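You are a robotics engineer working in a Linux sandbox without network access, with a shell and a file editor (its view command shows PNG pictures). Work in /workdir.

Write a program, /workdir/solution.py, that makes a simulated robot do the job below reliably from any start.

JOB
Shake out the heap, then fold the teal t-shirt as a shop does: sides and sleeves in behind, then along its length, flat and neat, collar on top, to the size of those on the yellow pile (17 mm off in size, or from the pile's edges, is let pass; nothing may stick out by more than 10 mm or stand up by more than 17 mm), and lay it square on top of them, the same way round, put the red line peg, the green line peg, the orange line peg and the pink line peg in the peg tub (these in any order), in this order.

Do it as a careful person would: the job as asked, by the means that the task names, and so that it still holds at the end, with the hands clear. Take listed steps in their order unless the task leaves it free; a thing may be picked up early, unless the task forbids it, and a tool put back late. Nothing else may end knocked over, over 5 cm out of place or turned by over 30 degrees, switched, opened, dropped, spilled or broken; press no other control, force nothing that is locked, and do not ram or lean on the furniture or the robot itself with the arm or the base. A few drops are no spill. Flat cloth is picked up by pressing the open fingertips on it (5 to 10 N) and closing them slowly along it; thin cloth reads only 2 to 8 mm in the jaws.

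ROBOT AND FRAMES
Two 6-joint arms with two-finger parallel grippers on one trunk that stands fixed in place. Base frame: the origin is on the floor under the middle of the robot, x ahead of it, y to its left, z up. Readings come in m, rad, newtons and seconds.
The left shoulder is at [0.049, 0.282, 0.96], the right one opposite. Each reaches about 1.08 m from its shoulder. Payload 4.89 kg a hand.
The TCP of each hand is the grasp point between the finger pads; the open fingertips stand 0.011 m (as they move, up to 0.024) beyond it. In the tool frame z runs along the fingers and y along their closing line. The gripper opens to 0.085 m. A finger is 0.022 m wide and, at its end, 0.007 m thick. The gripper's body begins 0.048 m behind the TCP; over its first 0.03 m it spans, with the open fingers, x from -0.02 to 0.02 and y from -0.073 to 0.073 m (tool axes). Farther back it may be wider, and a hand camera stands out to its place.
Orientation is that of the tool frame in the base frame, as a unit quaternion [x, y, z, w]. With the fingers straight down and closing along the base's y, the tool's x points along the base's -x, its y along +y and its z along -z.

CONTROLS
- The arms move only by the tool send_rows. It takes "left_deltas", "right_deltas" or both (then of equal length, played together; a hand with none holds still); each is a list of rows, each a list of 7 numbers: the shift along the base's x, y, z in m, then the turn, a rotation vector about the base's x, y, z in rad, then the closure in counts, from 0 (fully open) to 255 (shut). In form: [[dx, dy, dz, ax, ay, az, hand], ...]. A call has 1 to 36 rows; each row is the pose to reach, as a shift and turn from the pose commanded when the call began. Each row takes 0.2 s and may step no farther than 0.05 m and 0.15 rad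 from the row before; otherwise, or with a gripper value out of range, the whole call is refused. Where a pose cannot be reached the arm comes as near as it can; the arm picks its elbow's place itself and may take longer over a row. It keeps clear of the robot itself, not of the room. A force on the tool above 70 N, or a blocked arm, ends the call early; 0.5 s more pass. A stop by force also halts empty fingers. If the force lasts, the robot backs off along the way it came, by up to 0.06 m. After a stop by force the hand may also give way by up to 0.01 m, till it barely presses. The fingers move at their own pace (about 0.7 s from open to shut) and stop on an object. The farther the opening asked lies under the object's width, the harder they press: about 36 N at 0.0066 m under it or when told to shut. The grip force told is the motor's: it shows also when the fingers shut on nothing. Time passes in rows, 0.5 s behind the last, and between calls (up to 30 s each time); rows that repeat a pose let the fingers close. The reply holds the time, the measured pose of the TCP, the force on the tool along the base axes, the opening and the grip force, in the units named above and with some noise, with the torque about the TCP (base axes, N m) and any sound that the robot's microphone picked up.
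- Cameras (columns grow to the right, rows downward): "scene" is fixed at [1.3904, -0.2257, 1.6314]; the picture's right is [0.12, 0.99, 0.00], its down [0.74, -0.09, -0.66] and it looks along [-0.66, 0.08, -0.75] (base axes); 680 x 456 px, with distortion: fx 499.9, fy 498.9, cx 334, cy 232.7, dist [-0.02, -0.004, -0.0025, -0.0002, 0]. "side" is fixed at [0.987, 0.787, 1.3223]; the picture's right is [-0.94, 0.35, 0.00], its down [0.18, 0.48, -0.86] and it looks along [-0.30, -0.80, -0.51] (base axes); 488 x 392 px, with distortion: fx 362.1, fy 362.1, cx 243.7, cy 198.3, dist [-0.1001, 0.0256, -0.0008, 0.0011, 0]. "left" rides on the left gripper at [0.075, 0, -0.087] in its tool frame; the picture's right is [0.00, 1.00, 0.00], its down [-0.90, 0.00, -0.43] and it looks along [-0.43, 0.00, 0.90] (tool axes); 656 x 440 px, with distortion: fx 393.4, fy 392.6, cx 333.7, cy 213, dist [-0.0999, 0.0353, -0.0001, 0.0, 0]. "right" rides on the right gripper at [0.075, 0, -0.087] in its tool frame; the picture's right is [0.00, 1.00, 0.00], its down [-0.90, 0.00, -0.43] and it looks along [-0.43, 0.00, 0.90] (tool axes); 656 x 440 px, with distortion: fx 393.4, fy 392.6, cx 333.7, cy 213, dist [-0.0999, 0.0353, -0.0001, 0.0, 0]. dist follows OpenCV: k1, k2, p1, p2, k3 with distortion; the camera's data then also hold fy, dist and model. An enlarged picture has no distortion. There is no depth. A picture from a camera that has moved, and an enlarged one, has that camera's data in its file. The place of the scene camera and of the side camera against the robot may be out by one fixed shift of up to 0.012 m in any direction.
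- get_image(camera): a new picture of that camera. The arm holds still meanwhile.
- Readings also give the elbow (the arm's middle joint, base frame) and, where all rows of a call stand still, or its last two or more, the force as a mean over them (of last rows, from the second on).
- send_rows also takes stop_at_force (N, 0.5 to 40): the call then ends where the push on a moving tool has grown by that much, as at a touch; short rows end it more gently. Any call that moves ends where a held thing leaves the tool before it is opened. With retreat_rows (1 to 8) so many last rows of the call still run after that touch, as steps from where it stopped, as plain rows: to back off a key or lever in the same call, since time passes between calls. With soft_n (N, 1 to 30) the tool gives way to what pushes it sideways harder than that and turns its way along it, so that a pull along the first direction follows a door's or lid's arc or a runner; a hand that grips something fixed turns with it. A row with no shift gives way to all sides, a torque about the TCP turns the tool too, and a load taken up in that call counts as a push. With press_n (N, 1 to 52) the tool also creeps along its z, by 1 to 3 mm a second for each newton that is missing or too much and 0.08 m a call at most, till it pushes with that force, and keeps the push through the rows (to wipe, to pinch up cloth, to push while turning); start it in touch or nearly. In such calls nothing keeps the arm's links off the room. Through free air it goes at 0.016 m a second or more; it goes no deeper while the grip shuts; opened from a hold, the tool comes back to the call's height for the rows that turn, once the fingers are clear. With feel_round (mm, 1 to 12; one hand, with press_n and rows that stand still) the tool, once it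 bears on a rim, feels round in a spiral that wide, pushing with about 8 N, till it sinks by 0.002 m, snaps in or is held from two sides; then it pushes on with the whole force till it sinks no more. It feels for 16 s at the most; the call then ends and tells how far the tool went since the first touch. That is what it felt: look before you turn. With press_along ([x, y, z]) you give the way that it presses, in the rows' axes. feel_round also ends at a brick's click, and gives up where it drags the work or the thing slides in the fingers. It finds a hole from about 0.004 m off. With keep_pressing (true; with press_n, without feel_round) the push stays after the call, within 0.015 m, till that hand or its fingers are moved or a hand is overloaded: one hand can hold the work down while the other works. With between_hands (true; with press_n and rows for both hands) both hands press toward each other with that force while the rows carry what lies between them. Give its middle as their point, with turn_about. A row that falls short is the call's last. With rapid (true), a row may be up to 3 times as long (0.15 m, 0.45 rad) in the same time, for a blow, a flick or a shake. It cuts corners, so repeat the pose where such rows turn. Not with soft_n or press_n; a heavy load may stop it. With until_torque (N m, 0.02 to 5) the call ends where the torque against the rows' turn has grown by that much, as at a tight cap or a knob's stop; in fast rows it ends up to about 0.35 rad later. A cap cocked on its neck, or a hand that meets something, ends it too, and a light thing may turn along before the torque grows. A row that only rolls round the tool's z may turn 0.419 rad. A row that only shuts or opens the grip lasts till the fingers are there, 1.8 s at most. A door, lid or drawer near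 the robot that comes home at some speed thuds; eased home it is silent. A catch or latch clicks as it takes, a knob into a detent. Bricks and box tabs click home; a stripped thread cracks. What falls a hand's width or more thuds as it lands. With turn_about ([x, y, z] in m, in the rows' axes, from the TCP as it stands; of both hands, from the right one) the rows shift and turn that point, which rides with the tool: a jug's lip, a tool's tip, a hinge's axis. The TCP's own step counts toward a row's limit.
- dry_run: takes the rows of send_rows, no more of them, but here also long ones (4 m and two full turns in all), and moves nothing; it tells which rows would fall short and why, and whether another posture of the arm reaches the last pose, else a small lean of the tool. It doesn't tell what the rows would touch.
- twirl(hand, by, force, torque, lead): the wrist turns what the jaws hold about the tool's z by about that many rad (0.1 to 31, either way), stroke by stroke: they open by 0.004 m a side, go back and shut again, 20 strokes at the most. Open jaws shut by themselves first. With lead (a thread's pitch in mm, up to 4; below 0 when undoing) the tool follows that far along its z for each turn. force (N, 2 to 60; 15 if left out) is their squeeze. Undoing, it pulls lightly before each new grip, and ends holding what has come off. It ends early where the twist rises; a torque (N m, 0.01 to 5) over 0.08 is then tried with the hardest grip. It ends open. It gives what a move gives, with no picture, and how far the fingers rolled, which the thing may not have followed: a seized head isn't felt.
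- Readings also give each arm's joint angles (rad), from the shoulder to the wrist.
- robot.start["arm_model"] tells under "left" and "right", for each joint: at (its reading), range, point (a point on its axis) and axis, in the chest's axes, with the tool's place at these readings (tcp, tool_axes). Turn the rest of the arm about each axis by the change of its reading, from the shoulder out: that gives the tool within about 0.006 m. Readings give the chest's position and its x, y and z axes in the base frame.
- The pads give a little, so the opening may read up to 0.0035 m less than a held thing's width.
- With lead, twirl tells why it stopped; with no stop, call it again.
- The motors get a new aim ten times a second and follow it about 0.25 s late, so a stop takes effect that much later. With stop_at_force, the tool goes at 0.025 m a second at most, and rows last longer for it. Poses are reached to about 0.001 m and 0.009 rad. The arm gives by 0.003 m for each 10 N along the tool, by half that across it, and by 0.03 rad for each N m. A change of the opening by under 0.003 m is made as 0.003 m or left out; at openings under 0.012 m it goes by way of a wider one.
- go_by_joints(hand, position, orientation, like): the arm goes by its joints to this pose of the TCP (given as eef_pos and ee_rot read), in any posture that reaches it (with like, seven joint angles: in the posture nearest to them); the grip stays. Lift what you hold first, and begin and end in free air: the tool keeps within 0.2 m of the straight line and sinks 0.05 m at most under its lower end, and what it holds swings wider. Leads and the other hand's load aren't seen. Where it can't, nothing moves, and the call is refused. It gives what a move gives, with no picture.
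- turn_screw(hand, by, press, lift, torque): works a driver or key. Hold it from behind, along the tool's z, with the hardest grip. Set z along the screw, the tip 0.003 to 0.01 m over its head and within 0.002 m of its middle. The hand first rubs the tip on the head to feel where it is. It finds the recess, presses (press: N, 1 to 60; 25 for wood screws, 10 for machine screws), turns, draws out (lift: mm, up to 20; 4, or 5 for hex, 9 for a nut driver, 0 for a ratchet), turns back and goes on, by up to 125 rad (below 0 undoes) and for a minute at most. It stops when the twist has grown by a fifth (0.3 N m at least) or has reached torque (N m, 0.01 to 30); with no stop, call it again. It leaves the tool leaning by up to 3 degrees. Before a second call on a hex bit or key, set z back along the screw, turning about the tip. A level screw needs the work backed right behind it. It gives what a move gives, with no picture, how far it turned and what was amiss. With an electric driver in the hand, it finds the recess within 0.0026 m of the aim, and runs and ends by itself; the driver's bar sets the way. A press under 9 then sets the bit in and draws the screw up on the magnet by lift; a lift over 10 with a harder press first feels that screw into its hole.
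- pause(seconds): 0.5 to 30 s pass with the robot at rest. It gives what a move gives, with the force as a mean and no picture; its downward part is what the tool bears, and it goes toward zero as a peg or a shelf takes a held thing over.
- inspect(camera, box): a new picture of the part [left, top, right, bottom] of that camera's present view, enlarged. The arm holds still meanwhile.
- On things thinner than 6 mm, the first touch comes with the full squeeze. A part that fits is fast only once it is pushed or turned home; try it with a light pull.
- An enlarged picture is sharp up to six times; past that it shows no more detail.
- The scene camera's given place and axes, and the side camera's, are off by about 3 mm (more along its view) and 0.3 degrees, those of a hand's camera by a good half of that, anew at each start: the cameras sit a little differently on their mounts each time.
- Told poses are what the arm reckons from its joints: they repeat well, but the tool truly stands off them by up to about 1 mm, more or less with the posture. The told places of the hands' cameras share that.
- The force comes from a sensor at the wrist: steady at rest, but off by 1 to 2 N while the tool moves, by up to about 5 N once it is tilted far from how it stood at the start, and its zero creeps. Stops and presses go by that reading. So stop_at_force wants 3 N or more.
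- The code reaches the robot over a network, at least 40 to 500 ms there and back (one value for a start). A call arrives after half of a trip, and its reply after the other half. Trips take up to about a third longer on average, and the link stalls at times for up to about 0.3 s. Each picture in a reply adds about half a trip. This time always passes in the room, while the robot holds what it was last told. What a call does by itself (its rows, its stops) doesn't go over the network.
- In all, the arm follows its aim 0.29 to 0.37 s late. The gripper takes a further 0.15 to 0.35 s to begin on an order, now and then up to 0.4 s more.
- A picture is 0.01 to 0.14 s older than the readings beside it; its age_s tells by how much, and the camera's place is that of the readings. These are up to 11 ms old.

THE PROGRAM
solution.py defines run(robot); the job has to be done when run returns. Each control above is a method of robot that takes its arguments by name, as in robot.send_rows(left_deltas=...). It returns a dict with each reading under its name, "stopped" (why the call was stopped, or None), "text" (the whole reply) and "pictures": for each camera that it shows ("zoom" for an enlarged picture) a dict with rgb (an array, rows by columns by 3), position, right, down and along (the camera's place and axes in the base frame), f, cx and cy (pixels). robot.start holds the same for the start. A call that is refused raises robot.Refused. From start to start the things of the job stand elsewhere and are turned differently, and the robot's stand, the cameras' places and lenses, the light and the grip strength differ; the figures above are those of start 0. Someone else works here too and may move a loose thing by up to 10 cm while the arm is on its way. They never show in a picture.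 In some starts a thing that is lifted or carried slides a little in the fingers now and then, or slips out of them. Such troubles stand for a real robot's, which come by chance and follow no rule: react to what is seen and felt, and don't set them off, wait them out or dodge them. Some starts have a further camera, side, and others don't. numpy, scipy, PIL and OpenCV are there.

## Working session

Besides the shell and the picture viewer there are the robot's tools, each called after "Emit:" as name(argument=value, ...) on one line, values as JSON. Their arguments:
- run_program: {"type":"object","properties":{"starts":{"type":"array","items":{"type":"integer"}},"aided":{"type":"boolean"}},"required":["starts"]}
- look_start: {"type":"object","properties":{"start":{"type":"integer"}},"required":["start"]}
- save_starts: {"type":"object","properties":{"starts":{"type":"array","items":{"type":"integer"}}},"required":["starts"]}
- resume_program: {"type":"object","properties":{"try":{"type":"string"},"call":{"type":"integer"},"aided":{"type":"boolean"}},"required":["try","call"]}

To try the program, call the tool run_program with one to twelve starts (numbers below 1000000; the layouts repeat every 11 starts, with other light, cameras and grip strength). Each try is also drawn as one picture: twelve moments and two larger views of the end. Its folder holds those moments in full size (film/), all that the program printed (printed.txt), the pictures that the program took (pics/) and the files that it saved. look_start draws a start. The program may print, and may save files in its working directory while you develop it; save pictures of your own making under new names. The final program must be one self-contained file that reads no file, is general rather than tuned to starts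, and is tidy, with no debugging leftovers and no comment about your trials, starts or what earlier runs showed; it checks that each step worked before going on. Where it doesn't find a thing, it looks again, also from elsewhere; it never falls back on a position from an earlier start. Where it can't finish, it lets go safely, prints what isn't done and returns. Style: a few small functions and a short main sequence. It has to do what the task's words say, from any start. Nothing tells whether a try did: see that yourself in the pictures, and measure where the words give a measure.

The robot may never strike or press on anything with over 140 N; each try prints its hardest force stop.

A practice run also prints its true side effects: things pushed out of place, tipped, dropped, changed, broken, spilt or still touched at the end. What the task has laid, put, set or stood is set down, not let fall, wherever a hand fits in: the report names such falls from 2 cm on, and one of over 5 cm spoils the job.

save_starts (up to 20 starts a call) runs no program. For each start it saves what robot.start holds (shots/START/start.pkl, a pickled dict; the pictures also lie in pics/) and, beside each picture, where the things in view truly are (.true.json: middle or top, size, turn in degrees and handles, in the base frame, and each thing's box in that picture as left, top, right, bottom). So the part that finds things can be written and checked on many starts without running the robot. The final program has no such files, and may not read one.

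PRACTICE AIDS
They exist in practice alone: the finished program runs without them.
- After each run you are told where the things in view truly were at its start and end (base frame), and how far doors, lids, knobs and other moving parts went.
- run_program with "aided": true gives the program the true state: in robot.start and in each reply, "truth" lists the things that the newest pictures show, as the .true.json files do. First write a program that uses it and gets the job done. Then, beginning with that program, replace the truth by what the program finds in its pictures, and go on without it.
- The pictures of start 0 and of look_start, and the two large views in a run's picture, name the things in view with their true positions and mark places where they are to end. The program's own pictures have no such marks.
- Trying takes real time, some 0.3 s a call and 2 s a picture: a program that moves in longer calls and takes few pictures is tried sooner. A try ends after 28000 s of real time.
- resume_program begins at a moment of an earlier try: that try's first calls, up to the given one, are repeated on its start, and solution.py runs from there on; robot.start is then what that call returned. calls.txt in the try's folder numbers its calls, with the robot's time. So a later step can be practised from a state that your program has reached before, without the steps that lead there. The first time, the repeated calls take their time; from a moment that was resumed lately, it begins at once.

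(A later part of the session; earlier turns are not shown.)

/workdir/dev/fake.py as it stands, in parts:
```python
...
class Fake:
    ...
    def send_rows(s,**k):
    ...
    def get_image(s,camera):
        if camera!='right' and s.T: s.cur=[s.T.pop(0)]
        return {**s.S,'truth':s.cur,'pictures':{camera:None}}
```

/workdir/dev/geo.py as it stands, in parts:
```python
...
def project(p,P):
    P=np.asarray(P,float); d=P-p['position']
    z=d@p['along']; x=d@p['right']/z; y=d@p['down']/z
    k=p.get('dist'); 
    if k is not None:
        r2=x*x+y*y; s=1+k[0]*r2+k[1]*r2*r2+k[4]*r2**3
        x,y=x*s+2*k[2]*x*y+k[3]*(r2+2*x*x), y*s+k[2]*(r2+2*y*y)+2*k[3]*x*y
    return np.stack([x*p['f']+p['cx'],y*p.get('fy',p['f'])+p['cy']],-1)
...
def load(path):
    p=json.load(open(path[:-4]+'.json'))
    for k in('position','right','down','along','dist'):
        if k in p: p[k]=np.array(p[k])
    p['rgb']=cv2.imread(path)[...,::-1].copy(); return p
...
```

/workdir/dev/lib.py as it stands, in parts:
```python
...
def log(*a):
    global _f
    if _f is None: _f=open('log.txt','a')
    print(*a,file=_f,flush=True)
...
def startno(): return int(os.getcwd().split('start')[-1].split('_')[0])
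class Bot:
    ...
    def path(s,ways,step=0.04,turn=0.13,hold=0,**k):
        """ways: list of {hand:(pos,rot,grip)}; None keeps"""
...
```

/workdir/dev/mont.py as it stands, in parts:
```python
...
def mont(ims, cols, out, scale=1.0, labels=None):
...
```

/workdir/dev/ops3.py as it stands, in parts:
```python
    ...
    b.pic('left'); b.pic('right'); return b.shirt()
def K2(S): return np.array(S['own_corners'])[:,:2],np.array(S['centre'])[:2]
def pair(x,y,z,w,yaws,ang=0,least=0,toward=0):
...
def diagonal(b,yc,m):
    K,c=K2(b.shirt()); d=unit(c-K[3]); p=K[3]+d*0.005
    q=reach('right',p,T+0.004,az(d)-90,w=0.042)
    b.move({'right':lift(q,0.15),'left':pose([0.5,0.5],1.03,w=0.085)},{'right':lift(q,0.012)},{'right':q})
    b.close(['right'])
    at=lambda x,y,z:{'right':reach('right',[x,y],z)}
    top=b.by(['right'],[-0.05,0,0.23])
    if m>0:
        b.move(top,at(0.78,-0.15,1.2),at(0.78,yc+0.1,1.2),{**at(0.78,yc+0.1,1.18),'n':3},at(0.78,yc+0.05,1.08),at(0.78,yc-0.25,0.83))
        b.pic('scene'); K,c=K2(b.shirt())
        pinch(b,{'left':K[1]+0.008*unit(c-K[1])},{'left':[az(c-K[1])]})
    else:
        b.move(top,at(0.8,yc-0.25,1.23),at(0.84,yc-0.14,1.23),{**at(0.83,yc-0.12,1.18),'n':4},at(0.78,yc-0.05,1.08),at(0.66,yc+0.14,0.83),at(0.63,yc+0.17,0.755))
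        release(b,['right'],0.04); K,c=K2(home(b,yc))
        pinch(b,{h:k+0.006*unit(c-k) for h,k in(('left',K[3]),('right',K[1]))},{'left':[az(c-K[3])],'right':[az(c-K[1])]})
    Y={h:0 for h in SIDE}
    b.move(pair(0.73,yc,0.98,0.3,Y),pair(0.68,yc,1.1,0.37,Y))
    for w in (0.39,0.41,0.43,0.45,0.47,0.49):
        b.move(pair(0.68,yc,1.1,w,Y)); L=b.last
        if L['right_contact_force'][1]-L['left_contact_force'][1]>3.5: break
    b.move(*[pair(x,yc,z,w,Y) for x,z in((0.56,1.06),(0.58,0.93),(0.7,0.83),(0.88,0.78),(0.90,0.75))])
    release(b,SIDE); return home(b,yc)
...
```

View /workdir/v/a.png

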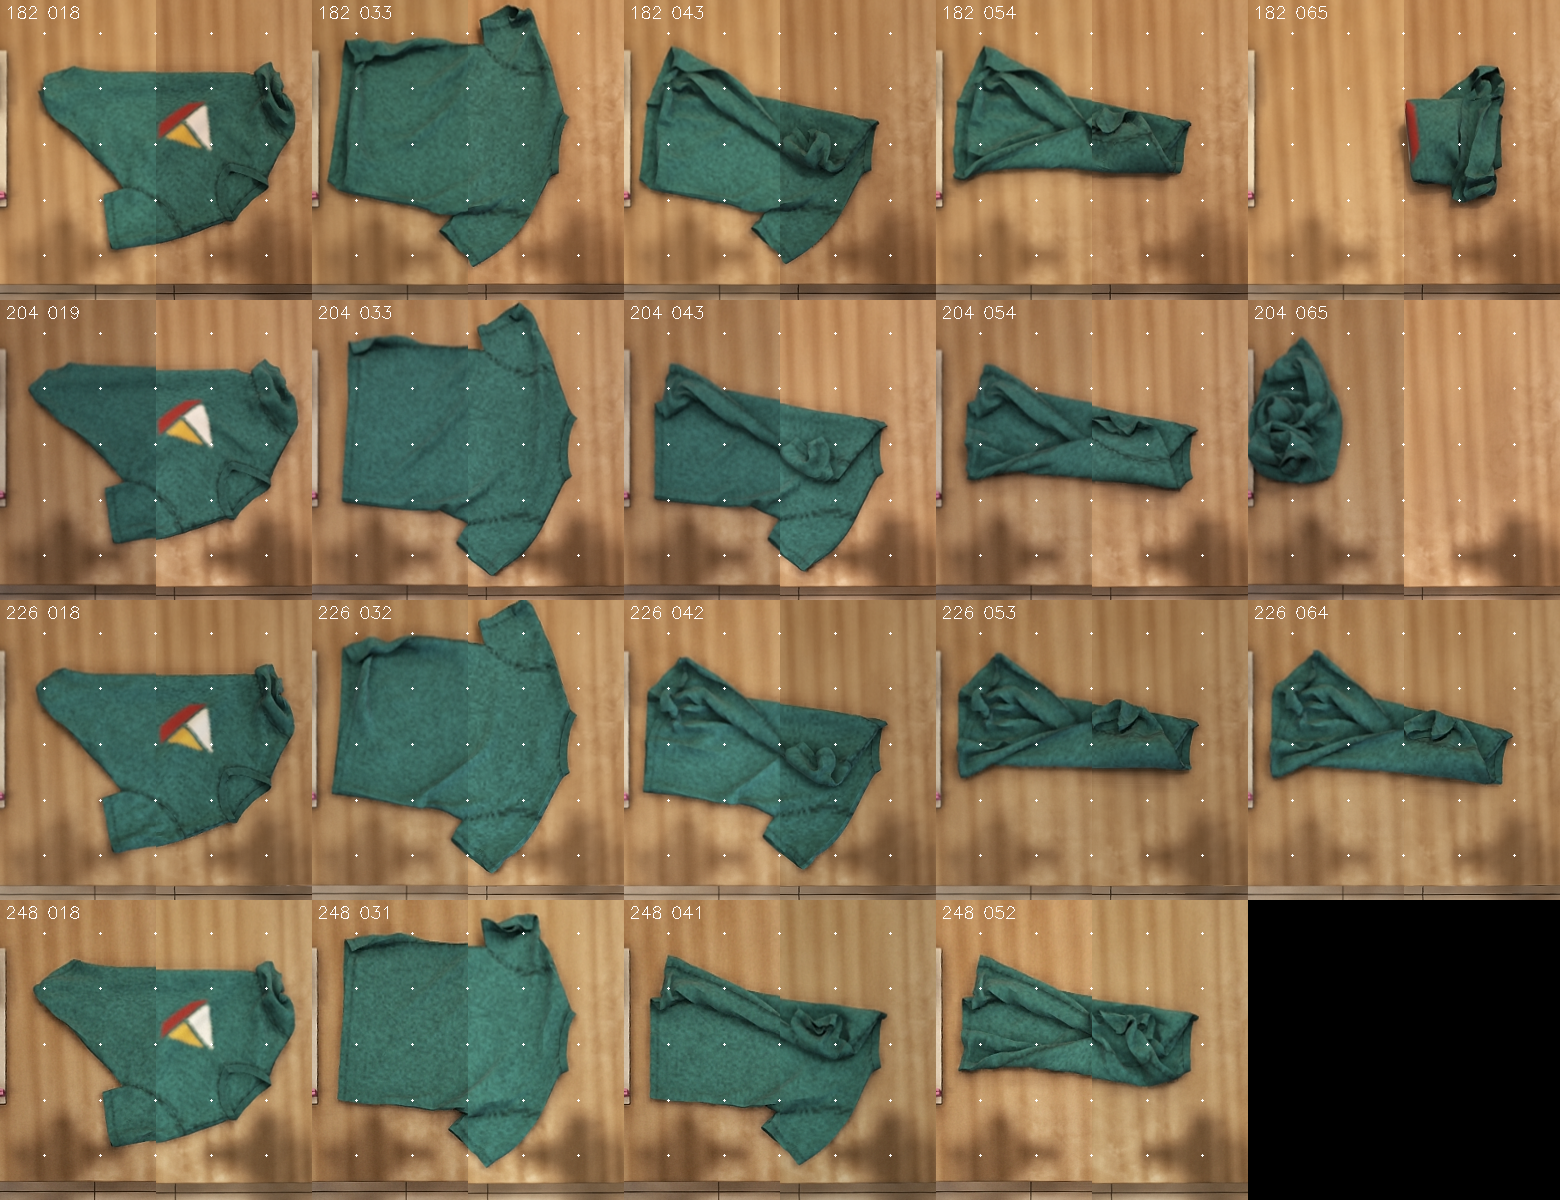

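```bash
cd /workdir
cat > dev/b3.py <<'E'
"""pose = [x,y,z (closed fingertips), yaw, roll, tilt (deg), opening]; spot = [x,y,z (lowest finger corner), yaw, wished lean x, y (deg), opening]"""
import time, itertools, numpy as np, cv2
from scipy.spatial.transform import Rotation as Rot
from lib import log,startno
SIDE={'left':1,'right':-1}
T=0.74; TIP=0.024; UP=np.array([0,0,1.])
DOWN=Rot.from_quat([0,1,0,0])
LEANS=np.array([(r,t) for r in range(-66,67,11) for t in range(-66,67,11)],float)
def az(d): return np.degrees(np.arctan2(d[1],d[0]))
def wrap(a,m=360): return (a+m/2)%m-m/2
def unit(d): d=np.array(d,float); return d/np.linalg.norm(d,axis=-1,keepdims=True)
def dirv(a): return np.array([np.cos(np.radians(a)),np.sin(np.radians(a))])
def spot(xy,z,yaw=0,lean=(0,0),w=0.0): return np.array([*xy[:2],z,yaw,*lean,w],float)
def rotation(q): return Rot.from_euler('ZXY',q[...,3:6]*[1,1,-1],degrees=True)*DOWN
def tcp(q): return q[...,:3]-TIP*rotation(q).as_matrix()[...,2]
def sink(q):
    """how far the lowest finger corner lies under the pose's point"""
    M=rotation(q).as_matrix()[...,2,:]; w=q[...,6]
    return 0.013*(w/0.085)**2.7*M[...,2]+abs(M[...,1])*(w/2+0.004)+abs(M[...,0])*0.011
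def heading(h,xy): return az([xy[0]-0.06,xy[1]-0.42*SIDE[h]])+8*SIDE[h]
def arm(h,q):
    """for poses q: balls (x,y,z,r) along the arm, and its strain: over 0 where the pose is out of reach"""
    q=np.atleast_2d(q); s=SIDE[h]; x,y,z=rotation(q).as_matrix().transpose(2,0,1); p=q[:,:3]-TIP*z; B=np.array([0.06,0.42*s,0.96])
    dot=lambda a,b:(a*b).sum(-1,keepdims=True)
    W=p-0.2417*z; w=W-B; a=np.arctan2(w[:,1],w[:,0])+s*np.arcsin(0.128/np.maximum(0.13,np.hypot(w[:,0],w[:,1])))
    e=np.c_[np.cos(a),np.sin(a),0*a]; n=np.cross(UP,e); u=unit(np.cross(z,n))
    J=W-0.0997*u; F=J-dot(J-B,n)*n; d=np.sqrt(dot(F-B,F-B))
    el=np.arcsin((F-B)[:,2:]/d)+np.arccos(np.minimum(1,(0.425**2+d*d-0.392**2)/(0.85*d)))
    E=B+0.425*(np.cos(el)*e+np.sin(el)*UP)
    parts=[(B-s*0.138*n,E-s*0.138*n,0.06,4),(E,F,0.052,8),(F,J,0.052,3),(J,W+0.02*u,0.052,3),(W-0.03*z,p-0.1*z,0.048,5),(p-0.07*z+0.045*y,p-0.07*z-0.045*y,0.024,4),(p-0.09*z,p-0.095*z+0.075*x,0.027,3)]
    balls=np.concatenate([np.dstack([np.linspace(a,b,k,axis=1),np.full((len(q),k),r)]) for a,b,r,k in parts],1)
    strain=np.max([d[:,0]-0.803,dot(x,u)[:,0]-np.cos(np.radians(14)),T+0.008-(balls[:,-12:,2]-balls[:,-12:,3]).min(1)],0)
    return balls,strain
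def gaps(A,B):
    """least distance between each arm of A and each of B"""
    from scipy.spatial.distance import cdist
    a,b=A.reshape(-1,4),B.reshape(-1,4)
    return (cdist(a[:,:3],b[:,:3])-a[:,3:]-b[:,3]).reshape(*A.shape[:2],*B.shape[:2]).min((1,3))
def options(h,s):
    q=np.tile(s,(len(LEANS),1)); q[:,4:6]=LEANS
    if s[6]>0: q=q[q[:,4]==0]
    q[:,2]+=sink(q); balls,strain=arm(h,q); t=np.radians(np.hypot(*s[4:6]))
    wish=np.r_[np.sin(t)*dirv(az(s[4:6])),-np.cos(t)]
    cost=np.degrees(np.arccos(np.clip(rotation(q).as_matrix()[...,2]@wish,-1,1)))**1.5+(strain>0)*(1e3+1e5*strain)
    keep=np.argsort(cost)[:24]
    return q[keep],cost[keep],balls[keep]
def plan(ways,now):
    """poses for a path of spots: each hand leans as near its wish as reach and the other arm allow"""
    tracks=[]
    for h in SIDE:
        if h not in ways[0]:
            tracks.append([(0,[(now[h][None],np.zeros(1),arm(h,now[h])[0])]*len(ways))]); continue
        S=np.array([w[h] for w in ways]); off=S[:,3]-[heading(h,s) for s in S]
        turns=[k for k in range(-540,541,180) if abs(off+k).max()<166] if S[0,6]>0 else []
        turns=turns or [180*round((now[h][3]-S[0,3])/180)]
        tracks.append([(abs(off+k).mean()*2+abs(S[0,3]+k-now[h][3]),[options(h,s+np.eye(7)[3]*k) for s in S]) for k in turns])
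    found=[]
    for (cl,L),(cr,R) in itertools.product(*tracks):
        total=np.array([[cl+cr]]); back=[]; before=[now[h][None] for h in SIDE]
        for i,(l,r) in enumerate(zip(L,R)):
            a,b=[((p[:,None,4:6]-o[0][:,4:6])**2).sum(2)*(0.15 if i or o[0][0,6]==0 else 0) for p,o in zip(before,(l,r))]
            step=(total[:,:,None,None]+a[:,None,:,None]+b[None,:,None,:]).reshape(total.size,len(l[0]),len(r[0]))
            back.append((step.argmin(0),total.shape)); before=l[0],r[0]
            total=step.min(0)+l[1][:,None]+r[1]+4e4*np.maximum(0,0.035-gaps(l[2],r[2]))
        k=np.unravel_index(total.argmin(),total.shape); poses=[]
        for l,r,(came,shape) in zip(L[::-1],R[::-1],back[::-1]):
            poses.insert(0,{h:o[0][j] for h,o,j in zip(SIDE,(l,r),k) if h in ways[0]}); k=np.unravel_index(came[k],shape)
        found.append((total.min(),poses))
    cost,poses=min(found,key=lambda f:f[0])
    log('PLAN',round(cost),{h:' '.join('%d/%d/%d'%tuple(p[h][3:6]) for p in poses) for h in ways[0]})
    bad=max(arm(h,p[h])[1][0] for p in poses for h in p)
    if bad>0: log('UNREACH',round(bad,3))
    return poses,cost
class Bot:
    def __init__(s,robot):
        s.r=robot; s.last=robot.start; s.w={h:(robot.start[h+'_width'] if robot.start[h+'_width']>0.015 else 0) for h in SIDE}; s.truth=robot.start.get('truth')
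    def q(s,h):
        R=Rot.from_quat(s.last[h+'_ee_rot']); p=s.last[h+'_eef_pos']+TIP*R.as_matrix()[:,2]
        yaw,roll,tilt=(R*DOWN.inv()).as_euler('ZXY',degrees=True); mid=heading(h,p)
        return spot(p,p[2],mid+wrap(yaw-mid),(roll,-tilt),s.w[h])
    def now(s): return {h:s.q(h) for h in SIDE}
    def send(s,**k):
        t=time.time(); t0=s.last['t']; L=s.last=s.r.send_rows(**k)
        f=lambda h:f"{np.round(s.q(h)[:3],3)} {np.round(s.q(h)[3:6])} w={L[h+'_width']:.4f} F={L[h+'_contact_force']}"
        log(f"[t={L['t']:.1f} dt={L['t']-t0:.1f} real={time.time()-t:.1f}] L {f('left')} R {f('right')} stop={str(L['stopped'])[:60]}")
        return L
    def rows(s,h,qs):
        q0=s.q(h); qs=np.array(qs)
        return np.c_[tcp(qs)-tcp(q0),(rotation(qs)*rotation(q0).inv()).as_rotvec(),np.round(255*(1-np.minimum(qs[:,6],0.085)/0.085))].tolist()
    def move(s,*ways,step=0.046,turn=8.0,**k):
        """ways: {hand:pose}; a hand left out keeps its pose; 'n' least rows, 'step'"""
        hands=[h for h in SIDE if any(h in w for w in ways)]; cur={h:s.q(h) for h in hands}; out={h:[] for h in hands}
        for w in ways:
            nx={h:w.get(h,cur[h]) for h in hands}; n=w.get('n',1)
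            while True:
                seg={h:np.linspace(cur[h],nx[h],n+1) for h in hands}
                if all(np.linalg.norm(np.diff(tcp(q),axis=0),axis=1).max()<w.get('step',step) and (rotation(q[1:])*rotation(q[:-1]).inv()).magnitude().max()<np.radians(turn) for q in seg.values()): break
                n+=1
            for h in hands: out[h]+=list(seg[h][1:])
            cur=nx
        N=len(out[hands[0]]); per=int(np.ceil(N/np.ceil(N/36)))
        g=[gaps(*[arm(h,out[h][i] if h in out else s.q(h))[0] for h in SIDE])[0,0] for i in range(N)]
        if min(g)<0.01: log('CLOSE',np.round(min(g),3),int(np.argmin(g)),N)
        for i in range(0,N,per):
            a={h+'_deltas':s.rows(h,out[h][i:i+per]) for h in hands}
            for h in hands: s.w[h]=out[h][i:i+per][-1][6]
            L=s.send(**a,**k)
            if L['stopped']: return False
        e=max(np.linalg.norm(s.q(h)[:3]-cur[h][:3]) for h in hands)
        if e>0.006: log('SHORT',round(e,3))
        return True
    def carry(s,*ways,**k): return s.move(*plan(ways,s.now())[0],**k)
    def by(s,hands,d=(0,0,0),w=None):
        o={}
        for h in hands:
            q=s.q(h); q[:3]+=d[h] if isinstance(d,dict) else d
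            if w is not None: q[6]=w
            o[h]=q
        return o
    def pic(s,cam):
        L=s.r.get_image(camera=cam); s.truth=L.get('truth'); log('pic',cam,{k:v for k,v in (s.shirt() or {}).items() if k not in('name','box')}); return L['pictures'][cam]
    def shirt(s):
        for t in s.truth or []:
            if t['name'].startswith('teal'): return t
    def close(s,hands,force=7):
        a={}
        for h in hands:
            q=s.q(h); x=dirv(q[3]); g=255*(1-q[6]/0.085)
            a[h+'_deltas']=[[*map(float,x*0.0013*(i>0)*(-1)**i),0,0,0,0,int(g+(255-g)*i/4)] for i in range(5)]; s.w[h]=0
        log('PINCH',1); s.send(**a,press_n=force,press_along=[0,0,-1])
    def shake(s,hands,d,n=3):
        d=np.array(d); rows=[[*map(float,d*k),0,0,0,255] for k in [1,-1]*n+[0,0]]
        s.send(**{h+'_deltas':rows for h in hands},rapid=True)
E
cat > dev/see.py <<'E'
import numpy as np, cv2
from scipy.spatial import cKDTree
from geo import project
RES=0.002; X1=1.3; Y1=0.8; SHAPE=(400,800)
def to_xy(px): px=np.asarray(px,float); return np.stack([X1-px[...,1]*RES,Y1-px[...,0]*RES],-1)
def to_px(xy): xy=np.asarray(xy,float); return np.stack([(Y1-xy[...,1])/RES,(X1-xy[...,0])/RES],-1)
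def flat_view(p,z):
    r,c=np.mgrid[:SHAPE[0],:SHAPE[1]]; P=np.dstack([to_xy(np.dstack([c,r])),np.full(SHAPE,z)])
    uv=project(p,P).astype(np.float32); d=P-p['position']
    uv[d@p['along']<0.6*np.linalg.norm(d,axis=2)]=-9
    return cv2.remap(np.ascontiguousarray(p['rgb']),uv[...,0],uv[...,1],cv2.INTER_LINEAR)
def fuse(pl,pr,z=0.746):
    a,b=flat_view(pl,z),flat_view(pr,z); k=int(to_px([0,(pl['position'][1]+pr['position'][1])/2])[0])
    a[:,k:]=b[:,k:]; return a
def teal(im):
    r,g,b=cv2.GaussianBlur(im.astype(np.float32),(0,0),0.8).transpose(2,0,1); s=r+g+b+30
    return ((g-r)/s>0.02)&((g-b)/s>-0.03)&((b-r)/s>-0.02)
def outline(m):
    m=cv2.morphologyEx(m.astype(np.uint8),cv2.MORPH_OPEN,np.ones((3,3),np.uint8))
    c=max(cv2.findContours(m,cv2.RETR_EXTERNAL,cv2.CHAIN_APPROX_NONE)[0],key=cv2.contourArea)
    return to_xy(c[:,0])
HALF=np.array([(0,0.008),(0.046,0),(0.129,0.054),(0.24,0.11),(0.19,0.19),(0.148,0.183),(0.145,0.425),(0,0.425)])
def dense(P,step=0.003): return np.vstack([np.linspace(a,b,int(np.linalg.norm(b-a)/step)+1,endpoint=False) for a,b in zip(P[:-1],P[1:])])
SHIRT=dense(np.vstack([HALF,(HALF*[-1,1])[-2::-1]]))
def fit(C,model=SHIRT):
    """turn and shift that lay the model on the outline C"""
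    tree=cKDTree(C); best=None
    for t in np.radians(np.arange(0,360,30)):
        R=np.array([[np.cos(t),-np.sin(t)],[np.sin(t),np.cos(t)]]); o=C.mean(0)-R@model.mean(0)
        for s in np.geomspace(0.05,0.006,40):
            d,i=tree.query(model@R.T+o); w=1/(1+(d/s)**2); w/=w.sum(); a,b=w@model,w@C[i]
            H=((model-a)*w[:,None]).T@(C[i]-b); t=np.arctan2(H[0,1]-H[1,0],H[0,0]+H[1,1])
            R=np.array([[np.cos(t),-np.sin(t)],[np.sin(t),np.cos(t)]]); o=b-R@a
        e=np.minimum(d,0.03).mean()
        if best is None or e<best[0]: best=e,o,R
    return best
E
cat > /tmp/t/s1.py <<'E'
import sys,glob,time; sys.path.insert(0,'/workdir/dev')
from see import *; from geo import load; from mont import mont
ims=[]
for d in sorted(glob.glob('/workdir/runs/008*')):
    fs=[f for f in sorted(glob.glob(d+'/pics/*left.png')) if '/000_' not in f]; s=int(d.split('start')[-1]); f=fs[1 if (s//11)%2==0 else 2]
    n=int(f.split('/')[-1][:3]); t=time.time(); im=fuse(load(f),load(f[:-12]+f'{n+1:03d}_right.png')); C=outline(teal(im)); e,o,R=fit(C); print(s,round(e,4),o.round(3),R[:,1].round(3),round(time.time()-t,2))
    v=im[...,::-1].copy()
    for p in to_px(C).round().astype(int): v[p[1],p[0]]=(0,255,255)
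    for p in to_px(SHIRT@R.T+o).round().astype(int): v[p[1],p[0]]=(0,0,255)
    ims.append(v[90:400,250:550])
mont(ims,4,'/workdir/v/a.png',1.2)
E
python3 /tmp/t/s1.py
```

```text
182 0.0063 [ 0.793 -0.18 ] [0.167 0.986] 0.2
193 0.0057 [0.788 0.189] [ 0.152 -0.988] 0.18
204 0.0063 [ 0.802 -0.198] [0.096 0.995] 0.18
215 0.0073 [0.788 0.187] [ 0.136 -0.991] 0.17
226 0.0055 [ 0.807 -0.193] [0.111 0.994] 0.17
237 0.0061 [0.793 0.202] [ 0.119 -0.993] 0.17
248 0.0053 [ 0.798 -0.192] [0.131 0.991] 0.17
259 0.006 [0.79  0.194] [ 0.136 -0.991] 0.17
```

View /workdir/v/a.png

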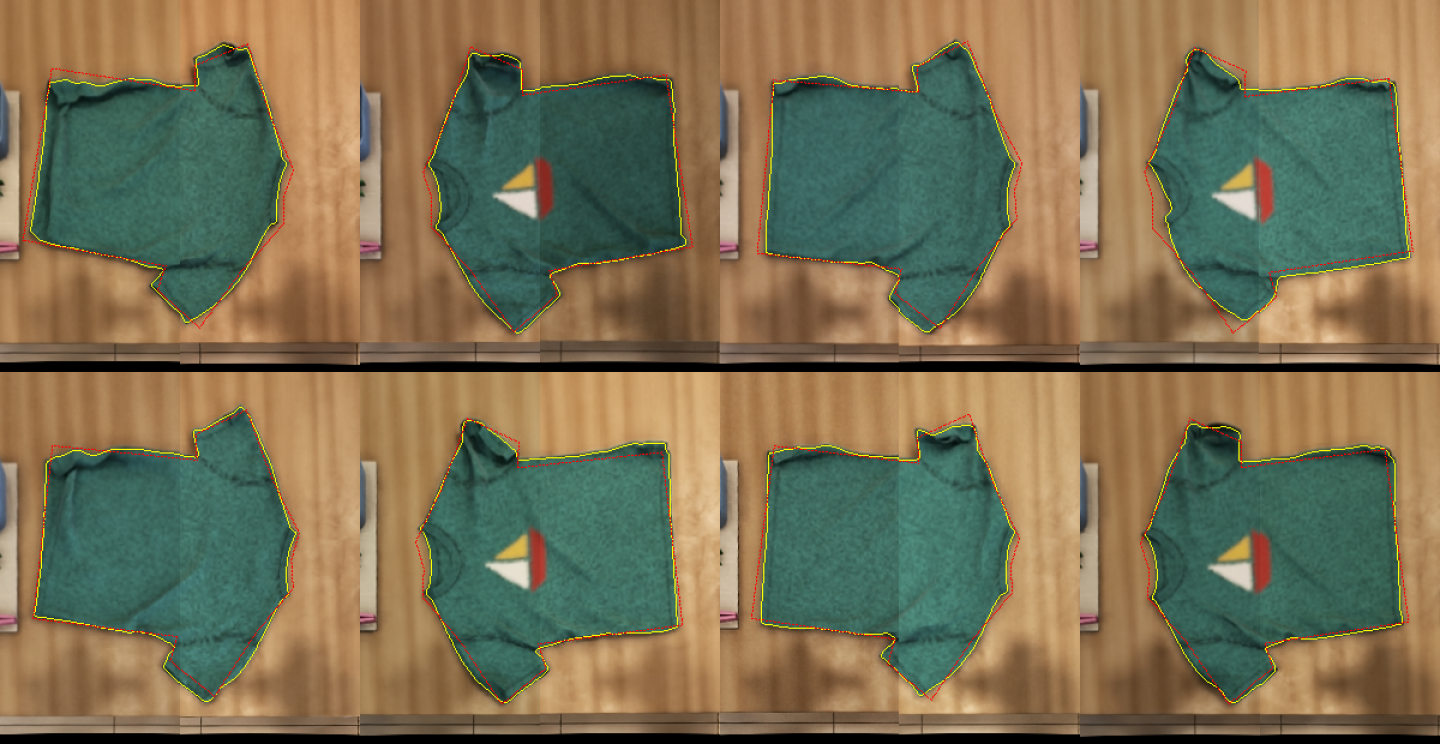

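```bash
cd /workdir; sed -i 's/^HALF=.*/HALF=np.array([(0,0.006),(0.05,0),(0.15,0.052),(0.24,0.105),(0.19,0.18),(0.15,0.17),(0.148,0.415),(0,0.415)])/' dev/see.py
cat > dev/ops4.py <<'E'
from b3 import *
import see
def lift(q,dz,w=None):
    q=q.copy(); q[2]+=dz
    if w is not None: q[6]=w
    return q
def grab(b,Q,high=0.045):
    apart={h:lift(q,high+0.04)+np.array([0,SIDE[h]*0.06*(len(Q)>1),0,0,0,0,0]) for h,q in Q.items()}
    b.move(apart,{h:lift(q,high) for h,q in Q.items()},{h:lift(q,0.01) for h,q in Q.items()},Q)
    b.close(list(Q))
def pinch(b,ways):
    """ways[0] is the pinch; returns the planned rest"""
    P=plan(ways,b.now())[0]; grab(b,P[0]); return P[1:]
def release(b,hands,w=0.026,d=(0,0,0.004)):
    b.move({**b.by(hands,d,w),'n':2})
    b.move(b.by(hands,{h:-0.03*rotation(b.q(h)).as_matrix()[:,2]+[d[0],d[1],0.012] for h in hands}))
def home(b,yc):
    up=b.by(SIDE); out={}
    for h,q in up.items():
        q[2]=max(q[2],0.83); out[h]=q.copy(); out[h][:3]=[min(q[0],0.8),yc+SIDE[h]*max(0.16,SIDE[h]*(q[1]-yc)),max(q[2],0.9)]; out[h][6]=0.085
    b.move(up,out,{h:spot([0.63,yc+0.125*s],1.196,w=0.085) for h,s in SIDE.items()})
    b.C=see.outline(see.teal(see.fuse(b.pic('left'),b.pic('right')))); return b.shirt()
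def K2(S): return np.array(S['own_corners'])[:,:2],np.array(S['centre'])[:2]
def pair(x,y,z,w,yaw,ang=0,lean=(0,0)):
    return {h:spot(np.array([x,y])+s*dirv(90+ang)*w/2,z,yaw+ang,lean) for h,s in SIDE.items()}
def diagonal(b,yc):
    K,c=K2(b.shirt()); d=unit(c-K[3]); p=K[3]+d*0.005
    q=plan([{'right':spot(p,T+0.002,az(d)-90,w=0.042)}],b.now())[0][0]['right']
    b.move({'right':lift(q,0.15),'left':spot([0.5,0.5],1.03,w=0.085)},{'right':lift(q,0.012)},{'right':q})
    b.close(['right'])
    at=lambda x,y,z:{'right':spot([x,y],z)}
    b.move(b.by(['right'],[-0.05,0,0.23]),at(0.78,-0.15,1.2),at(0.78,yc+0.1,1.2),{**at(0.78,yc+0.1,1.18),'n':3},at(0.78,yc+0.05,1.08),at(0.78,yc-0.25,0.83))
    b.pic('scene'); K,c=K2(b.shirt())
    pinch(b,[{'left':spot(K[1]+0.008*unit(c-K[1]),T+0.002,az(c-K[1])+90,w=0.04)}])
    b.move(pair(0.73,yc,0.98,0.3,0),pair(0.68,yc,1.1,0.37,0))
    for w in (0.39,0.41,0.43,0.45,0.47,0.49):
        b.move(pair(0.68,yc,1.1,w,0)); L=b.last
        if L['right_contact_force'][1]-L['left_contact_force'][1]>3.5: break
    b.move(*[pair(x,yc,z,w,0) for x,z in((0.56,1.06),(0.58,0.93),(0.7,0.83),(0.88,0.78),(0.90,0.75))])
    release(b,SIDE); return home(b,yc)
def sidehold(b,yc,up,ang=0,direct=None):
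    K,c=K2(b.shirt()); t=unit(K[1]-K[2]); d=np.array([-t[1],t[0]]); d*=np.sign(d@(c-K[1]))
    P={'right':K[2]+0.012*d+0.01*t,'left':K[1]+0.012*d-0.012*t}; W=np.linalg.norm(P['right']-P['left'])+0.006; mid=(P['right']+P['left'])/2+d*0.05
    ways=[{h:spot(p,T+0.002,az(d)+90,w=0.036) for h,p in P.items()},{h:spot(p+d*0.02,T+0.1,az(d)+90) for h,p in P.items()},pair(*mid,1.0,W,90,az(d)*0.6)]
    y=yc+0.04
    if up:
        ways+=[pair(0.85,y,1.22,W,90),pair(1.05,y,1.24,W,90,ang,(30,0))]+[pair(x,y,z,W,90,ang,(l,0)) for x,z,l in((1.05,1.18,30),(0.98,1.1,30),(0.75,0.87,30),(0.625,0.785,40),(0.595,0.752,40))]
    else:
        ways+=[pair(0.68,y,1.22,W,90),pair(0.56,y,1.24,W,90,ang)]+[pair(x,y,z,W,90,ang) for x,z in((0.56,1.18),(0.62,1.1),(0.85,0.87),(0.98,0.785),(1.01,0.755))]
    b.move(*pinch(b,ways))
    if direct:
        b.pic('scene'); n=-dirv(ang-17.5); E=ways[-1]
        b.carry(*[{h:spot(E[h][:2]+n*r*(1-np.cos(np.pi*u))/2,T+0.012+0.3*r*np.sin(np.pi*u),E[h][3],-n*45) for h,r in zip(('right','left'),direct)} for u in np.arange(1,7)/6],step=0.04)
        release(b,SIDE,0.022,[*(n*0.008),0.003])
    else: release(b,SIDE,d=(-0.003 if up else 0.003,0,0.006))
    return home(b,yc)
class Frame:
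    """o: middle of the collar's tips, a: toward the hem, l: across, away from the robot"""
    def __init__(s,C,o,a):
        s.a=a; s.l=np.array([a[1],-a[0]])*np.sign(a[1]); s.o=o; s.P=(C-o)@np.array([s.l,s.a]).T
    def at(s,lat,al): return s.o+s.l*lat+s.a*al
    def ends(s,lat): v=s.P[abs(s.P[:,0]-lat)<0.004,1]; return v.min(),v.max()
    def sides(s,al): v=s.P[abs(s.P[:,1]-al)<0.004,0]; return v.min(),v.max()
def flat(b):
    e,o,R=see.fit(b.C); log('FIT',round(e,4),o,R[:,1]); b.F=Frame(b.C,o,R[:,1]); return b.F
def halfflat(b,s):
    """side s is still out"""
    m=see.SHIRT[see.SHIRT[:,0]*s>-0.07]; e,o,R=see.fit(b.C,m); log('FIT',round(e,4),o,R[:,1]); b.F=Frame(b.C,o,R[:,1]); return b.F
def strip(b):
    (c,_,t)=cv2.minAreaRect(b.C.astype(np.float32)); a=max((dirv(t+k) for k in range(0,360,90)),key=lambda d:d@b.F.a)
    F=Frame(b.C,np.array(c),a); lo=F.P[:,1].min(); F=Frame(b.C,F.at(np.mean(F.sides(lo+0.12)),lo),a)
    log('STRIP',np.round([F.sides(u) for u in(0.05,0.12,0.22,0.32,0.38)],3).tolist(),round(F.P[:,1].max(),3)); b.F=F; return F
def foldline(F,s,f=0.09):
    lo,hi=F.ends(s*f); return {'right':F.at(s*f,lo+0.02),'left':F.at(s*f,hi-0.014)}
def tuck(b,yc,s,cl=0,k=1.0,f=0.09):
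    F=Frame(b.C,b.F.o,b.F.a); P=foldline(F,s,f); n=-s*F.l; yaw=az(F.a)+90*cl
    at=lambda u,z,l,w=0:{h:spot(p+n*u,T+z,yaw,n*l,w) for h,p in P.items()}
    b.move(*pinch(b,[at(0,0.002,0,0.036)]+[at(u*k,z*k,l) for u,z,l in((0.02,0.04,0),(0.085,0.11,0),(0.16,0.162,0),(0.15,0.145,10),(0.1,0.128,20),(0.05,0.098,30),(0.018,0.05,40))]+[at(0.004,0.006,40)]),step=0.04)
    release(b,SIDE,0.024,[*(-n*0.004),0.003]); return home(b,yc)
def flip(b,yc,f=0.09):
    F=b.F; P=foldline(F,-1,f); W=np.linalg.norm(P['left']-P['right']); ang=az(P['left']-P['right'])-90; c=(P['left']+P['right'])/2; y=yc+0.02
    ways=[{h:spot(p,T+0.002,ang+90,w=0.036) for h,p in P.items()},pair(*(c+0.04*F.l),T+0.1,W,90,ang),pair(*(c+0.08*F.l),T+0.37,W,90,ang),pair(0.57,y,T+0.37,W,90,-12)]
    ways+=[pair(x,y,T+z,W,90,-12) for x,z in((0.57,0.32),(0.63,0.25),(0.80,0.10),(0.89,0.04),(0.91,0.008))]
    b.move(*pinch(b,ways)); release(b,SIDE,0.024,[0.004,0,0.003]); return home(b,yc)
def over(b,yc,s,cl,ts=0.19,th=0.138):
    F=b.F; n=-s*F.l; L=F.ends(s*0.11)[1]-0.014; e=F.sides(L-0.01)[s>0]; yaw=az(F.a)+90*cl
    P={'right':(F.at(s*0.205,0.125),ts),'left':(F.at(e-s*0.014,L),th)}
    ways=[{h:spot(p+n*r*(1-np.cos(np.pi*u))/2,T+0.002+0.012*u+0.3*r*np.sin(np.pi*u),yaw,-n*45*u,0.034*(u==0)) for h,(p,r) in P.items()} for u in np.arange(7)/6]
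    b.move(*pinch(b,ways),step=0.04); release(b,SIDE,0.022,[*(n*0.008),0.003]); return home(b,yc)
def edges(F,al,inset=0.014):
    lo,hi=F.sides(al); near,far=F.at(lo+inset,al),F.at(hi-inset,al)
    return (near+far)/2,np.linalg.norm(far-near)
def line(F,ccw): return az(F.l*ccw)-90
def arc(b,yc,al,crease,cl):
    F=strip(b); c,W=edges(F,al if al>0 else F.P[:,1].max()+al); r=crease-(c-F.o)@F.a; ang=line(F,-1)
    ways=[pair(*(c+F.a*r*(1-np.cos(np.pi*u))*0.95),T+0.004+0.02*u+0.75*abs(r)*np.sin(np.pi*u),W,90*cl,ang) for u in np.arange(7)/6]
    for s in ways[0].values(): s[6]=0.04
    b.move(*pinch(b,ways),step=0.04); release(b,SIDE,0.024,[*(F.a*np.sign(r)*0.005),0.004]); return home(b,yc)
def transfer(b,c,W,ang,cl,peel,hang,goal,lay):
    """pinch at c, lift along peel, turn to the goal and lay along (way from its middle, height, lean)"""
    G,ga,gz=goal; top=T+hang+0.03; high=max(top,gz+hang+0.025); e=c+peel; g=G+dirv(ga)*lay[0][0]
    ways=[pair(*c,T+0.004,W,90*cl,ang),pair(*(c+peel*0.15),T+0.05,W,90*cl,ang),pair(*(c+peel*0.6),T+hang*0.6,W,90*cl,ang),pair(*e,top,W,90*cl,ang)]
    for s in ways[0].values(): s[6]=0.042
    m=np.array([0.72,max(G[1]+0.25,-0.1) if gz>T else G[1]])
    ways+=[pair(*(e+(m-e)*u),high,W,90*cl,ang+(ga-ang)*u) for u in(0.25,0.5,0.75,1)]+[pair(*(m+(g-m)*u),high,W,90*cl,ga) for u in(0.5,1)]
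    ways+=[pair(*(G+dirv(ga)*s),gz+z,W,90*cl,ga,dirv(ga)*l) for s,z,l in lay]
    P=pinch(b,ways); b.move(*P[:7]); b.pic('scene'); b.move(*P[7:9],{**P[8],'n':2}); b.pic('scene'); b.move(*P[9:],step=0.03)
    release(b,SIDE,0.026,[*(dirv(ga)*0.004*np.sign(lay[-1][0])),0.004])
    b.move(b.by(SIDE,[-0.02,0,0.05]),{'left':spot([0.55,max(0.2,G[1]+0.35)],1.1,w=0.085),'right':spot(G-[0.05,0.03],1.0,w=0.085)},{'right':spot(G-[0.04,0],1.1,tilt_none(),w=0.085)})
    b.pic('right'); b.pic('scene')
def tilt_none(): return 0
YLAY=[(0.115,0.215,20),(0.10,0.195,25),(0.0,0.125,35),(-0.075,0.05,45),(-0.10,0.015,45)]
def yhold(b,goal):
    F=strip(b); c,W=edges(F,0.226); transfer(b,c,W,line(F,1),1,-F.a*0.15,0.225,goal,YLAY)
def yedge(b,goal):
    F=Frame(b.C,b.F.o,b.F.a); al=F.ends(0)[0]+0.018; c,W=edges(F,al+0.01); c=c-0.01*F.a
    transfer(b,c,W,line(F,-1),1,F.a*0.15,0.215,goal,YLAY)
def slay(b,goal,up):
    F=strip(b); c,W=edges(F,0.045)
    transfer(b,c,W,line(F,1 if up else -1),0,F.a*0.25,0.38,goal,[(0.06,0.36,0),(0.04,0.335,0),(-0.105,0.19,0),(-0.105,0.17,0),(-0.02,0.125,0),(0.045,0.06,0),(0.065,0.02,0)])
def uhold(b,goal):
    F=Frame(b.C,b.F.o,b.F.a); c,W=edges(F,0.05)
    transfer(b,c,W,line(F,-1),0,F.a*0.12,0.18,goal,[(-0.115,0.17,0),(-0.10,0.15,0),(-0.02,0.11,0),(0.045,0.055,0),(0.065,0.02,0)])
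E
sed -i 's/,1.1,tilt_none(),w=0.085/,1.1,w=0.085/; /^def tilt_none/d' dev/ops4.py
cat > solution.py <<'E'
import sys,os
sys.path.insert(0,'/workdir/dev')
from ops4 import *
def run(robot):
    v=(startno()//11-24)%12
    b=Bot(robot); yc=0.0; pile=(np.array([0.706,-0.416]),8,0.782); table=(np.array([0.72,0.0]),0,T)
    diagonal(b,yc)
    if v<3:
        sidehold(b,yc,0,3,(0.225,[0.12,0.15,0.135][v])); halfflat(b,-1); over(b,yc,-1,v%2)
    else:
        sidehold(b,yc,1); flat(b)
        if v in(8,9): flip(b,yc); halfflat(b,-1); over(b,yc,-1,v%2,0.18,0.155)
        else:
            for s in ((1,-1) if v in(4,10) else (-1,1)): tuck(b,yc,s,int(v==6),0.75 if v==7 else 1)
    if v in(0,8): arc(b,yc,0.045,0.232,0); yedge(b,pile)
    if v==2: arc(b,yc,-0.016,0.225,0); uhold(b,pile)
    if v in(1,9): slay(b,pile,0)
    if v in(3,4,6,10): yhold(b,table if v==10 else pile)
    if v in(5,7,11): slay(b,table if v==11 else pile,1)
E
cat > /tmp/t/f2.py <<'E'
import sys,os,ast,re,time
sys.path[:0]=['/workdir/dev','/workdir']
from fake import *; import ops4,solution,lib,see
from b3 import *
def tr(d,cam,i): 
    L=[l for l in open(f'/workdir/runs/{d}/log.txt') if l.startswith('pic '+cam)]; return {'name':'teal',**ast.literal_eval(L[i][len(cam)+5:])}
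heap={'name':'teal','centre':[0.965,-0.367,0.77],'own_corners':[[0.995,-0.441,0.741],[0.964,-0.375,0.741],[1.043,-0.289,0.741],[0.91,-0.444,0.741]]}
see.fuse=lambda a,b:0; see.teal=lambda a:0
for v in map(int,sys.argv[1:]):
    def shape(d,x,lo,hi,a0=0,a1=1,mv=0):
        a=dirv(90+d); l=np.array([a[1],-a[0]]); o=np.array([x,0])-0.2*a; S=see.SHIRT
        return o+np.clip(S[:,:1],lo,hi)*l+(np.clip(S[:,1:],a0,a1)+mv)*a
    if v<3: Q=[shape(0,.8,-1,1),shape(-15,.81,-1,.09),shape(-15,.81,-.09,.09)]
    elif v in(8,9): Q=[shape(0,.8,-1,1),shape(16,.78,-1,1),shape(-12,.81,-1,.09),shape(-12,.81,-.09,.09)]
    else: Q=[shape(0,.8,-1,1),shape(16,.78,-1,1),shape(16,.78,-1,1),shape(16,.78,-.09,.09)]
    Q.append(shape(-14,.81,-.09,.09,0,.225) if v==2 else shape(-14,.81,-.09,.09,.2,1,.03))
    see.outline=lambda m:Q.pop(0)
    T0=[heap]+[tr('008_start182','scene',0),tr('008_start182','left',0)]
    solution.startno=lambda:11*(24+v); log('=====',v); f=Fake(T0); t=time.time()
    try: solution.run(f)
    except Exception as e:
        import traceback; traceback.print_exc()
    log('T',f.S['t'],time.time()-t)
E
cd /tmp/t; rm -f log.txt; python3 f2.py 0 2 3 5 6 9; grep -E '^(=====|PLAN|UNREACH|CLOSE|T )' log.txt | cut -c1-330
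```

```text
===== 0
PLAN 88 {'right': '-35/0/0'}
PLAN 20 {'left': '-16/0/0'}
PLAN 784 {'right': '25/0/0 25/0/0 51/0/0 90/0/0 93/0/0 93/0/0 93/0/0 93/0/0 93/-22/0 93/-22/11', 'left': '25/0/0 25/0/0 51/0/0 90/0/0 93/0/0 93/0/0 93/0/0 93/0/0 93/-11/0 93/-11/-11'}
PLAN 632 {'right': '93/-33/0 93/-44/-11 93/-44/-11 93/-44/-11 93/-44/-11 93/-44/-11', 'left': '93/-33/-11 93/-44/-11 93/-44/-11 93/-44/-11 93/-44/-11 93/-44/-11'}
PLAN 1112 {'right': '76/0/0 76/11/0 76/11/0 76/22/0 76/33/0 76/33/11 76/33/11', 'left': '76/0/0 76/11/0 76/11/0 76/22/0 76/11/0 76/11/0 76/11/0'}
PLAN 1964 {'left': '75/0/-22 75/-11/-11 75/-11/-11 75/-11/-11 75/-11/-11 75/-11/0 75/0/0', 'right': '75/0/11 75/0/11 75/0/11 75/0/22 75/-11/22 75/-22/33 75/-22/44'}
PLAN 3637 {'left': '-14/0/44 -14/0/22 -14/0/0 -14/0/0 -31/0/11 -48/0/0 -65/0/0 -82/0/0 -82/11/11 -82/44/33 -82/44/33 -82/44/22 -82/44/11 -82/44/11 -82/44/11', 'right': '165/0/-22 165/-11/-11 165/-33/-11 165/-44/-22 148/-22/-11 131/-11/0 114/0/0 98/0/0 98/0/0 98/0/0 98/-11/0 98/-22/0 98/-33/0 98/-44/0 98/-44/0'}
T 114.80000000000001 1.091364860534668
===== 2
PLAN 88 {'right': '-35/0/0'}
PLAN 20 {'left': '-16/0/0'}
PLAN 784 {'right': '25/0/0 25/0/0 51/0/0 90/0/0 93/0/0 93/0/0 93/0/0 93/0/0 93/-22/0 93/-22/11', 'left': '25/0/0 25/0/0 51/0/0 90/0/0 93/0/0 93/0/0 93/0/0 93/0/0 93/-11/0 93/-11/-11'}
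PLAN 632 {'right': '93/-33/0 93/-44/-11 93/-44/-11 93/-44/-11 93/-44/-11 93/-44/-11', 'left': '93/-33/-11 93/-44/-11 93/-44/-11 93/-44/-11 93/-44/-11 93/-44/-11'}
PLAN 1112 {'right': '76/0/0 76/11/0 76/11/0 76/22/0 76/33/0 76/33/11 76/33/11', 'left': '76/0/0 76/11/0 76/11/0 76/22/0 76/11/0 76/11/0 76/11/0'}
PLAN 4958 {'left': '75/0/0 75/0/0 75/-11/0 75/-11/0 75/-11/-11 75/-11/-11 75/-11/-11', 'right': '75/0/55 75/-11/44 75/0/33 75/0/22 75/0/11 75/0/11 75/0/11'}
UNREACH 0.02
PLAN 2002 {'left': '75/0/-11 75/-11/-11 75/-11/-11 75/-11/-11 58/-11/-11 41/-11/-11 24/-11/-11 8/-11/-11 8/-11/-11 8/-22/0 8/-11/11 8/-11/11 8/-22/11 8/-22/22 8/-22/22', 'right': '75/0/22 75/0/11 75/0/11 75/0/11 58/0/0 41/0/0 24/0/0 8/0/0 8/0/0 8/0/0 8/0/0 8/0/0 8/0/0 8/0/0 8/0/0'}
T 110.00000000000001 1.0342390537261963
===== 3
PLAN 88 {'right': '-35/0/0'}
PLAN 20 {'left': '-16/0/0'}
PLAN 2408 {'right': '25/0/0 25/0/0 51/-11/0 90/-33/0 90/-66/11 90/-55/22 90/-44/11 90/-33/0 90/-44/0 90/-44/0', 'left': '25/0/0 25/0/0 51/0/0 90/-22/0 90/-66/0 90/-55/0 90/-33/0 90/-33/0 90/-44/0 90/-44/0'}
PLAN 631 {'right': '-73/0/0 -73/0/0 -73/0/0 -73/0/0 -73/11/0 -73/22/0 -73/33/0 -73/44/0 -73/44/0', 'left': '-73/0/0 -73/0/0 -73/0/0 -73/0/0 -73/11/0 -73/22/0 -73/33/0 -73/44/0 -73/44/0'}
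PLAN 1322 {'right': '-73/0/0 -73/0/0 -73/0/0 -73/0/0 -73/-11/0 -73/-11/0 -73/0/0 -73/0/0 -73/0/0', 'left': '-73/0/0 -73/0/0 -73/0/0 -73/0/0 -73/-11/0 -73/-22/0 -73/-33/0 -73/-33/0 -73/-33/11'}
PLAN 2680 {'left': '-164/0/0 -164/11/0 -164/22/0 -164/33/-11 -143/22/0 -123/11/0 -102/0/0 -82/0/0 -82/11/11 -82/44/33 -82/44/33 -82/44/22 -82/44/11 -82/44/11 -82/44/11', 'right': '15/0/22 15/0/11 15/0/0 15/0/0 36/0/0 56/0/0 77/0/0 98/0/0 98/0/0 98/0/0 98/-11/0 98/-22/0 98/-33/0 98/-44/0 98/-44/0'}
T 112.30000000000003 1.113844871520996
===== 5
PLAN 88 {'right': '-35/0/0'}
PLAN 20 {'left': '-16/0/0'}
PLAN 2408 {'right': '25/0/0 25/0/0 51/-11/0 90/-33/0 90/-66/11 90/-55/22 90/-44/11 90/-33/0 90/-44/0 90/-44/0', 'left': '25/0/0 25/0/0 51/0/0 90/-22/0 90/-66/0 90/-55/0 90/-33/0 90/-33/0 90/-44/0 90/-44/0'}
PLAN 631 {'right': '-73/0/0 -73/0/0 -73/0/0 -73/0/0 -73/11/0 -73/22/0 -73/33/0 -73/44/0 -73/44/0', 'left': '-73/0/0 -73/0/0 -73/0/0 -73/0/0 -73/11/0 -73/22/0 -73/33/0 -73/44/0 -73/44/0'}
PLAN 1322 {'right': '-73/0/0 -73/0/0 -73/0/0 -73/0/0 -73/-11/0 -73/-11/0 -73/0/0 -73/0/0 -73/0/0', 'left': '-73/0/0 -73/0/0 -73/0/0 -73/0/0 -73/-11/0 -73/-22/0 -73/-33/0 -73/-33/0 -73/-33/11'}
PLAN 3738 {'left': '-74/0/33 -74/0/22 -74/0/11 -74/0/22 -53/0/22 -33/0/11 -12/-11/11 8/-11/11 8/-33/11 8/-55/22 8/-55/11 8/-44/11 8/-22/11 8/-11/11 8/-22/11 8/-22/22 8/-22/22', 'right': '-74/0/-11 -74/11/0 -74/11/0 -74/11/0 -53/11/0 -33/11/0 -12/0/0 8/0/0 8/0/0 8/0/0 8/0/0 8/0/0 8/0/0 8/0/0 8/0/0 8/0/0 8/0/0'}
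T 112.30000000000001 1.081998348236084
===== 6
PLAN 88 {'right': '-35/0/0'}
PLAN 20 {'left': '-16/0/0'}
PLAN 2408 {'right': '25/0/0 25/0/0 51/-11/0 90/-33/0 90/-66/11 90/-55/22 90/-44/11 90/-33/0 90/-44/0 90/-44/0', 'left': '25/0/0 25/0/0 51/0/0 90/-22/0 90/-66/0 90/-55/0 90/-33/0 90/-33/0 90/-44/0 90/-44/0'}
PLAN 299 {'right': '16/0/0 16/0/0 16/0/0 16/0/0 16/0/11 16/0/22 16/0/33 16/0/44 16/0/44', 'left': '16/0/0 16/0/0 16/0/0 16/0/0 16/0/11 16/0/22 16/0/33 16/0/44 16/0/44'}
PLAN 972 {'right': '16/0/0 16/0/0 16/0/0 16/0/0 16/0/-11 16/0/-11 16/0/0 16/0/0 16/0/0', 'left': '16/0/0 16/0/0 16/0/0 16/0/0 16/0/-11 16/0/-22 16/0/-33 16/0/-33 16/-11/-33'}
PLAN 2680 {'left': '-164/0/0 -164/11/0 -164/22/0 -164/33/-11 -143/22/0 -123/11/0 -102/0/0 -82/0/0 -82/11/11 -82/44/33 -82/44/33 -82/44/22 -82/44/11 -82/44/11 -82/44/11', 'right': '15/0/22 15/0/11 15/0/0 15/0/0 36/0/0 56/0/0 77/0/0 98/0/0 98/0/0 98/0/0 98/-11/0 98/-22/0 98/-33/0 98/-44/0 98/-44/0'}
T 111.10000000000002 0.9734108448028564
===== 9
PLAN 88 {'right': '-35/0/0'}
PLAN 20 {'left': '-16/0/0'}
PLAN 2408 {'right': '25/0/0 25/0/0 51/-11/0 90/-33/0 90/-66/11 90/-55/22 90/-44/11 90/-33/0 90/-44/0 90/-44/0', 'left': '25/0/0 25/0/0 51/0/0 90/-22/0 90/-66/0 90/-55/0 90/-33/0 90/-33/0 90/-44/0 90/-44/0'}
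PLAN 617 {'right': '106/0/0 106/0/0 106/-11/0 78/0/0 78/0/0 78/0/0 78/0/0 78/0/0 78/0/0', 'left': '-73/0/0 -73/0/0 -73/0/0 -102/0/0 -102/0/0 -102/0/0 -102/0/0 -102/0/0 -102/11/0'}
PLAN 763 {'right': '-10/0/0 -10/0/-11 -10/0/-11 -10/0/-22 -10/0/-33 -10/11/-33 -10/11/-33', 'left': '-10/0/0 -10/0/-11 -10/0/-11 -10/0/-22 -10/0/-11 -10/0/-11 -10/0/-11'}
PLAN 4348 {'left': '78/0/-11 78/-11/-11 78/-11/0 78/0/0 60/-11/0 43/-11/0 25/-11/0 8/-22/0 8/-33/11 8/-55/22 8/-55/11 8/-44/11 8/-22/11 8/-11/11 8/-22/11 8/-22/22 8/-22/22', 'right': '78/0/22 78/0/11 78/0/22 78/-22/44 60/-11/33 43/0/22 25/0/11 8/0/0 8/0/0 8/0/0 8/0/0 8/0/0 8/0/0 8/0/0 8/0/0 8/0/0 8/0/0'}
T 114.10000000000001 1.1746506690979004
```

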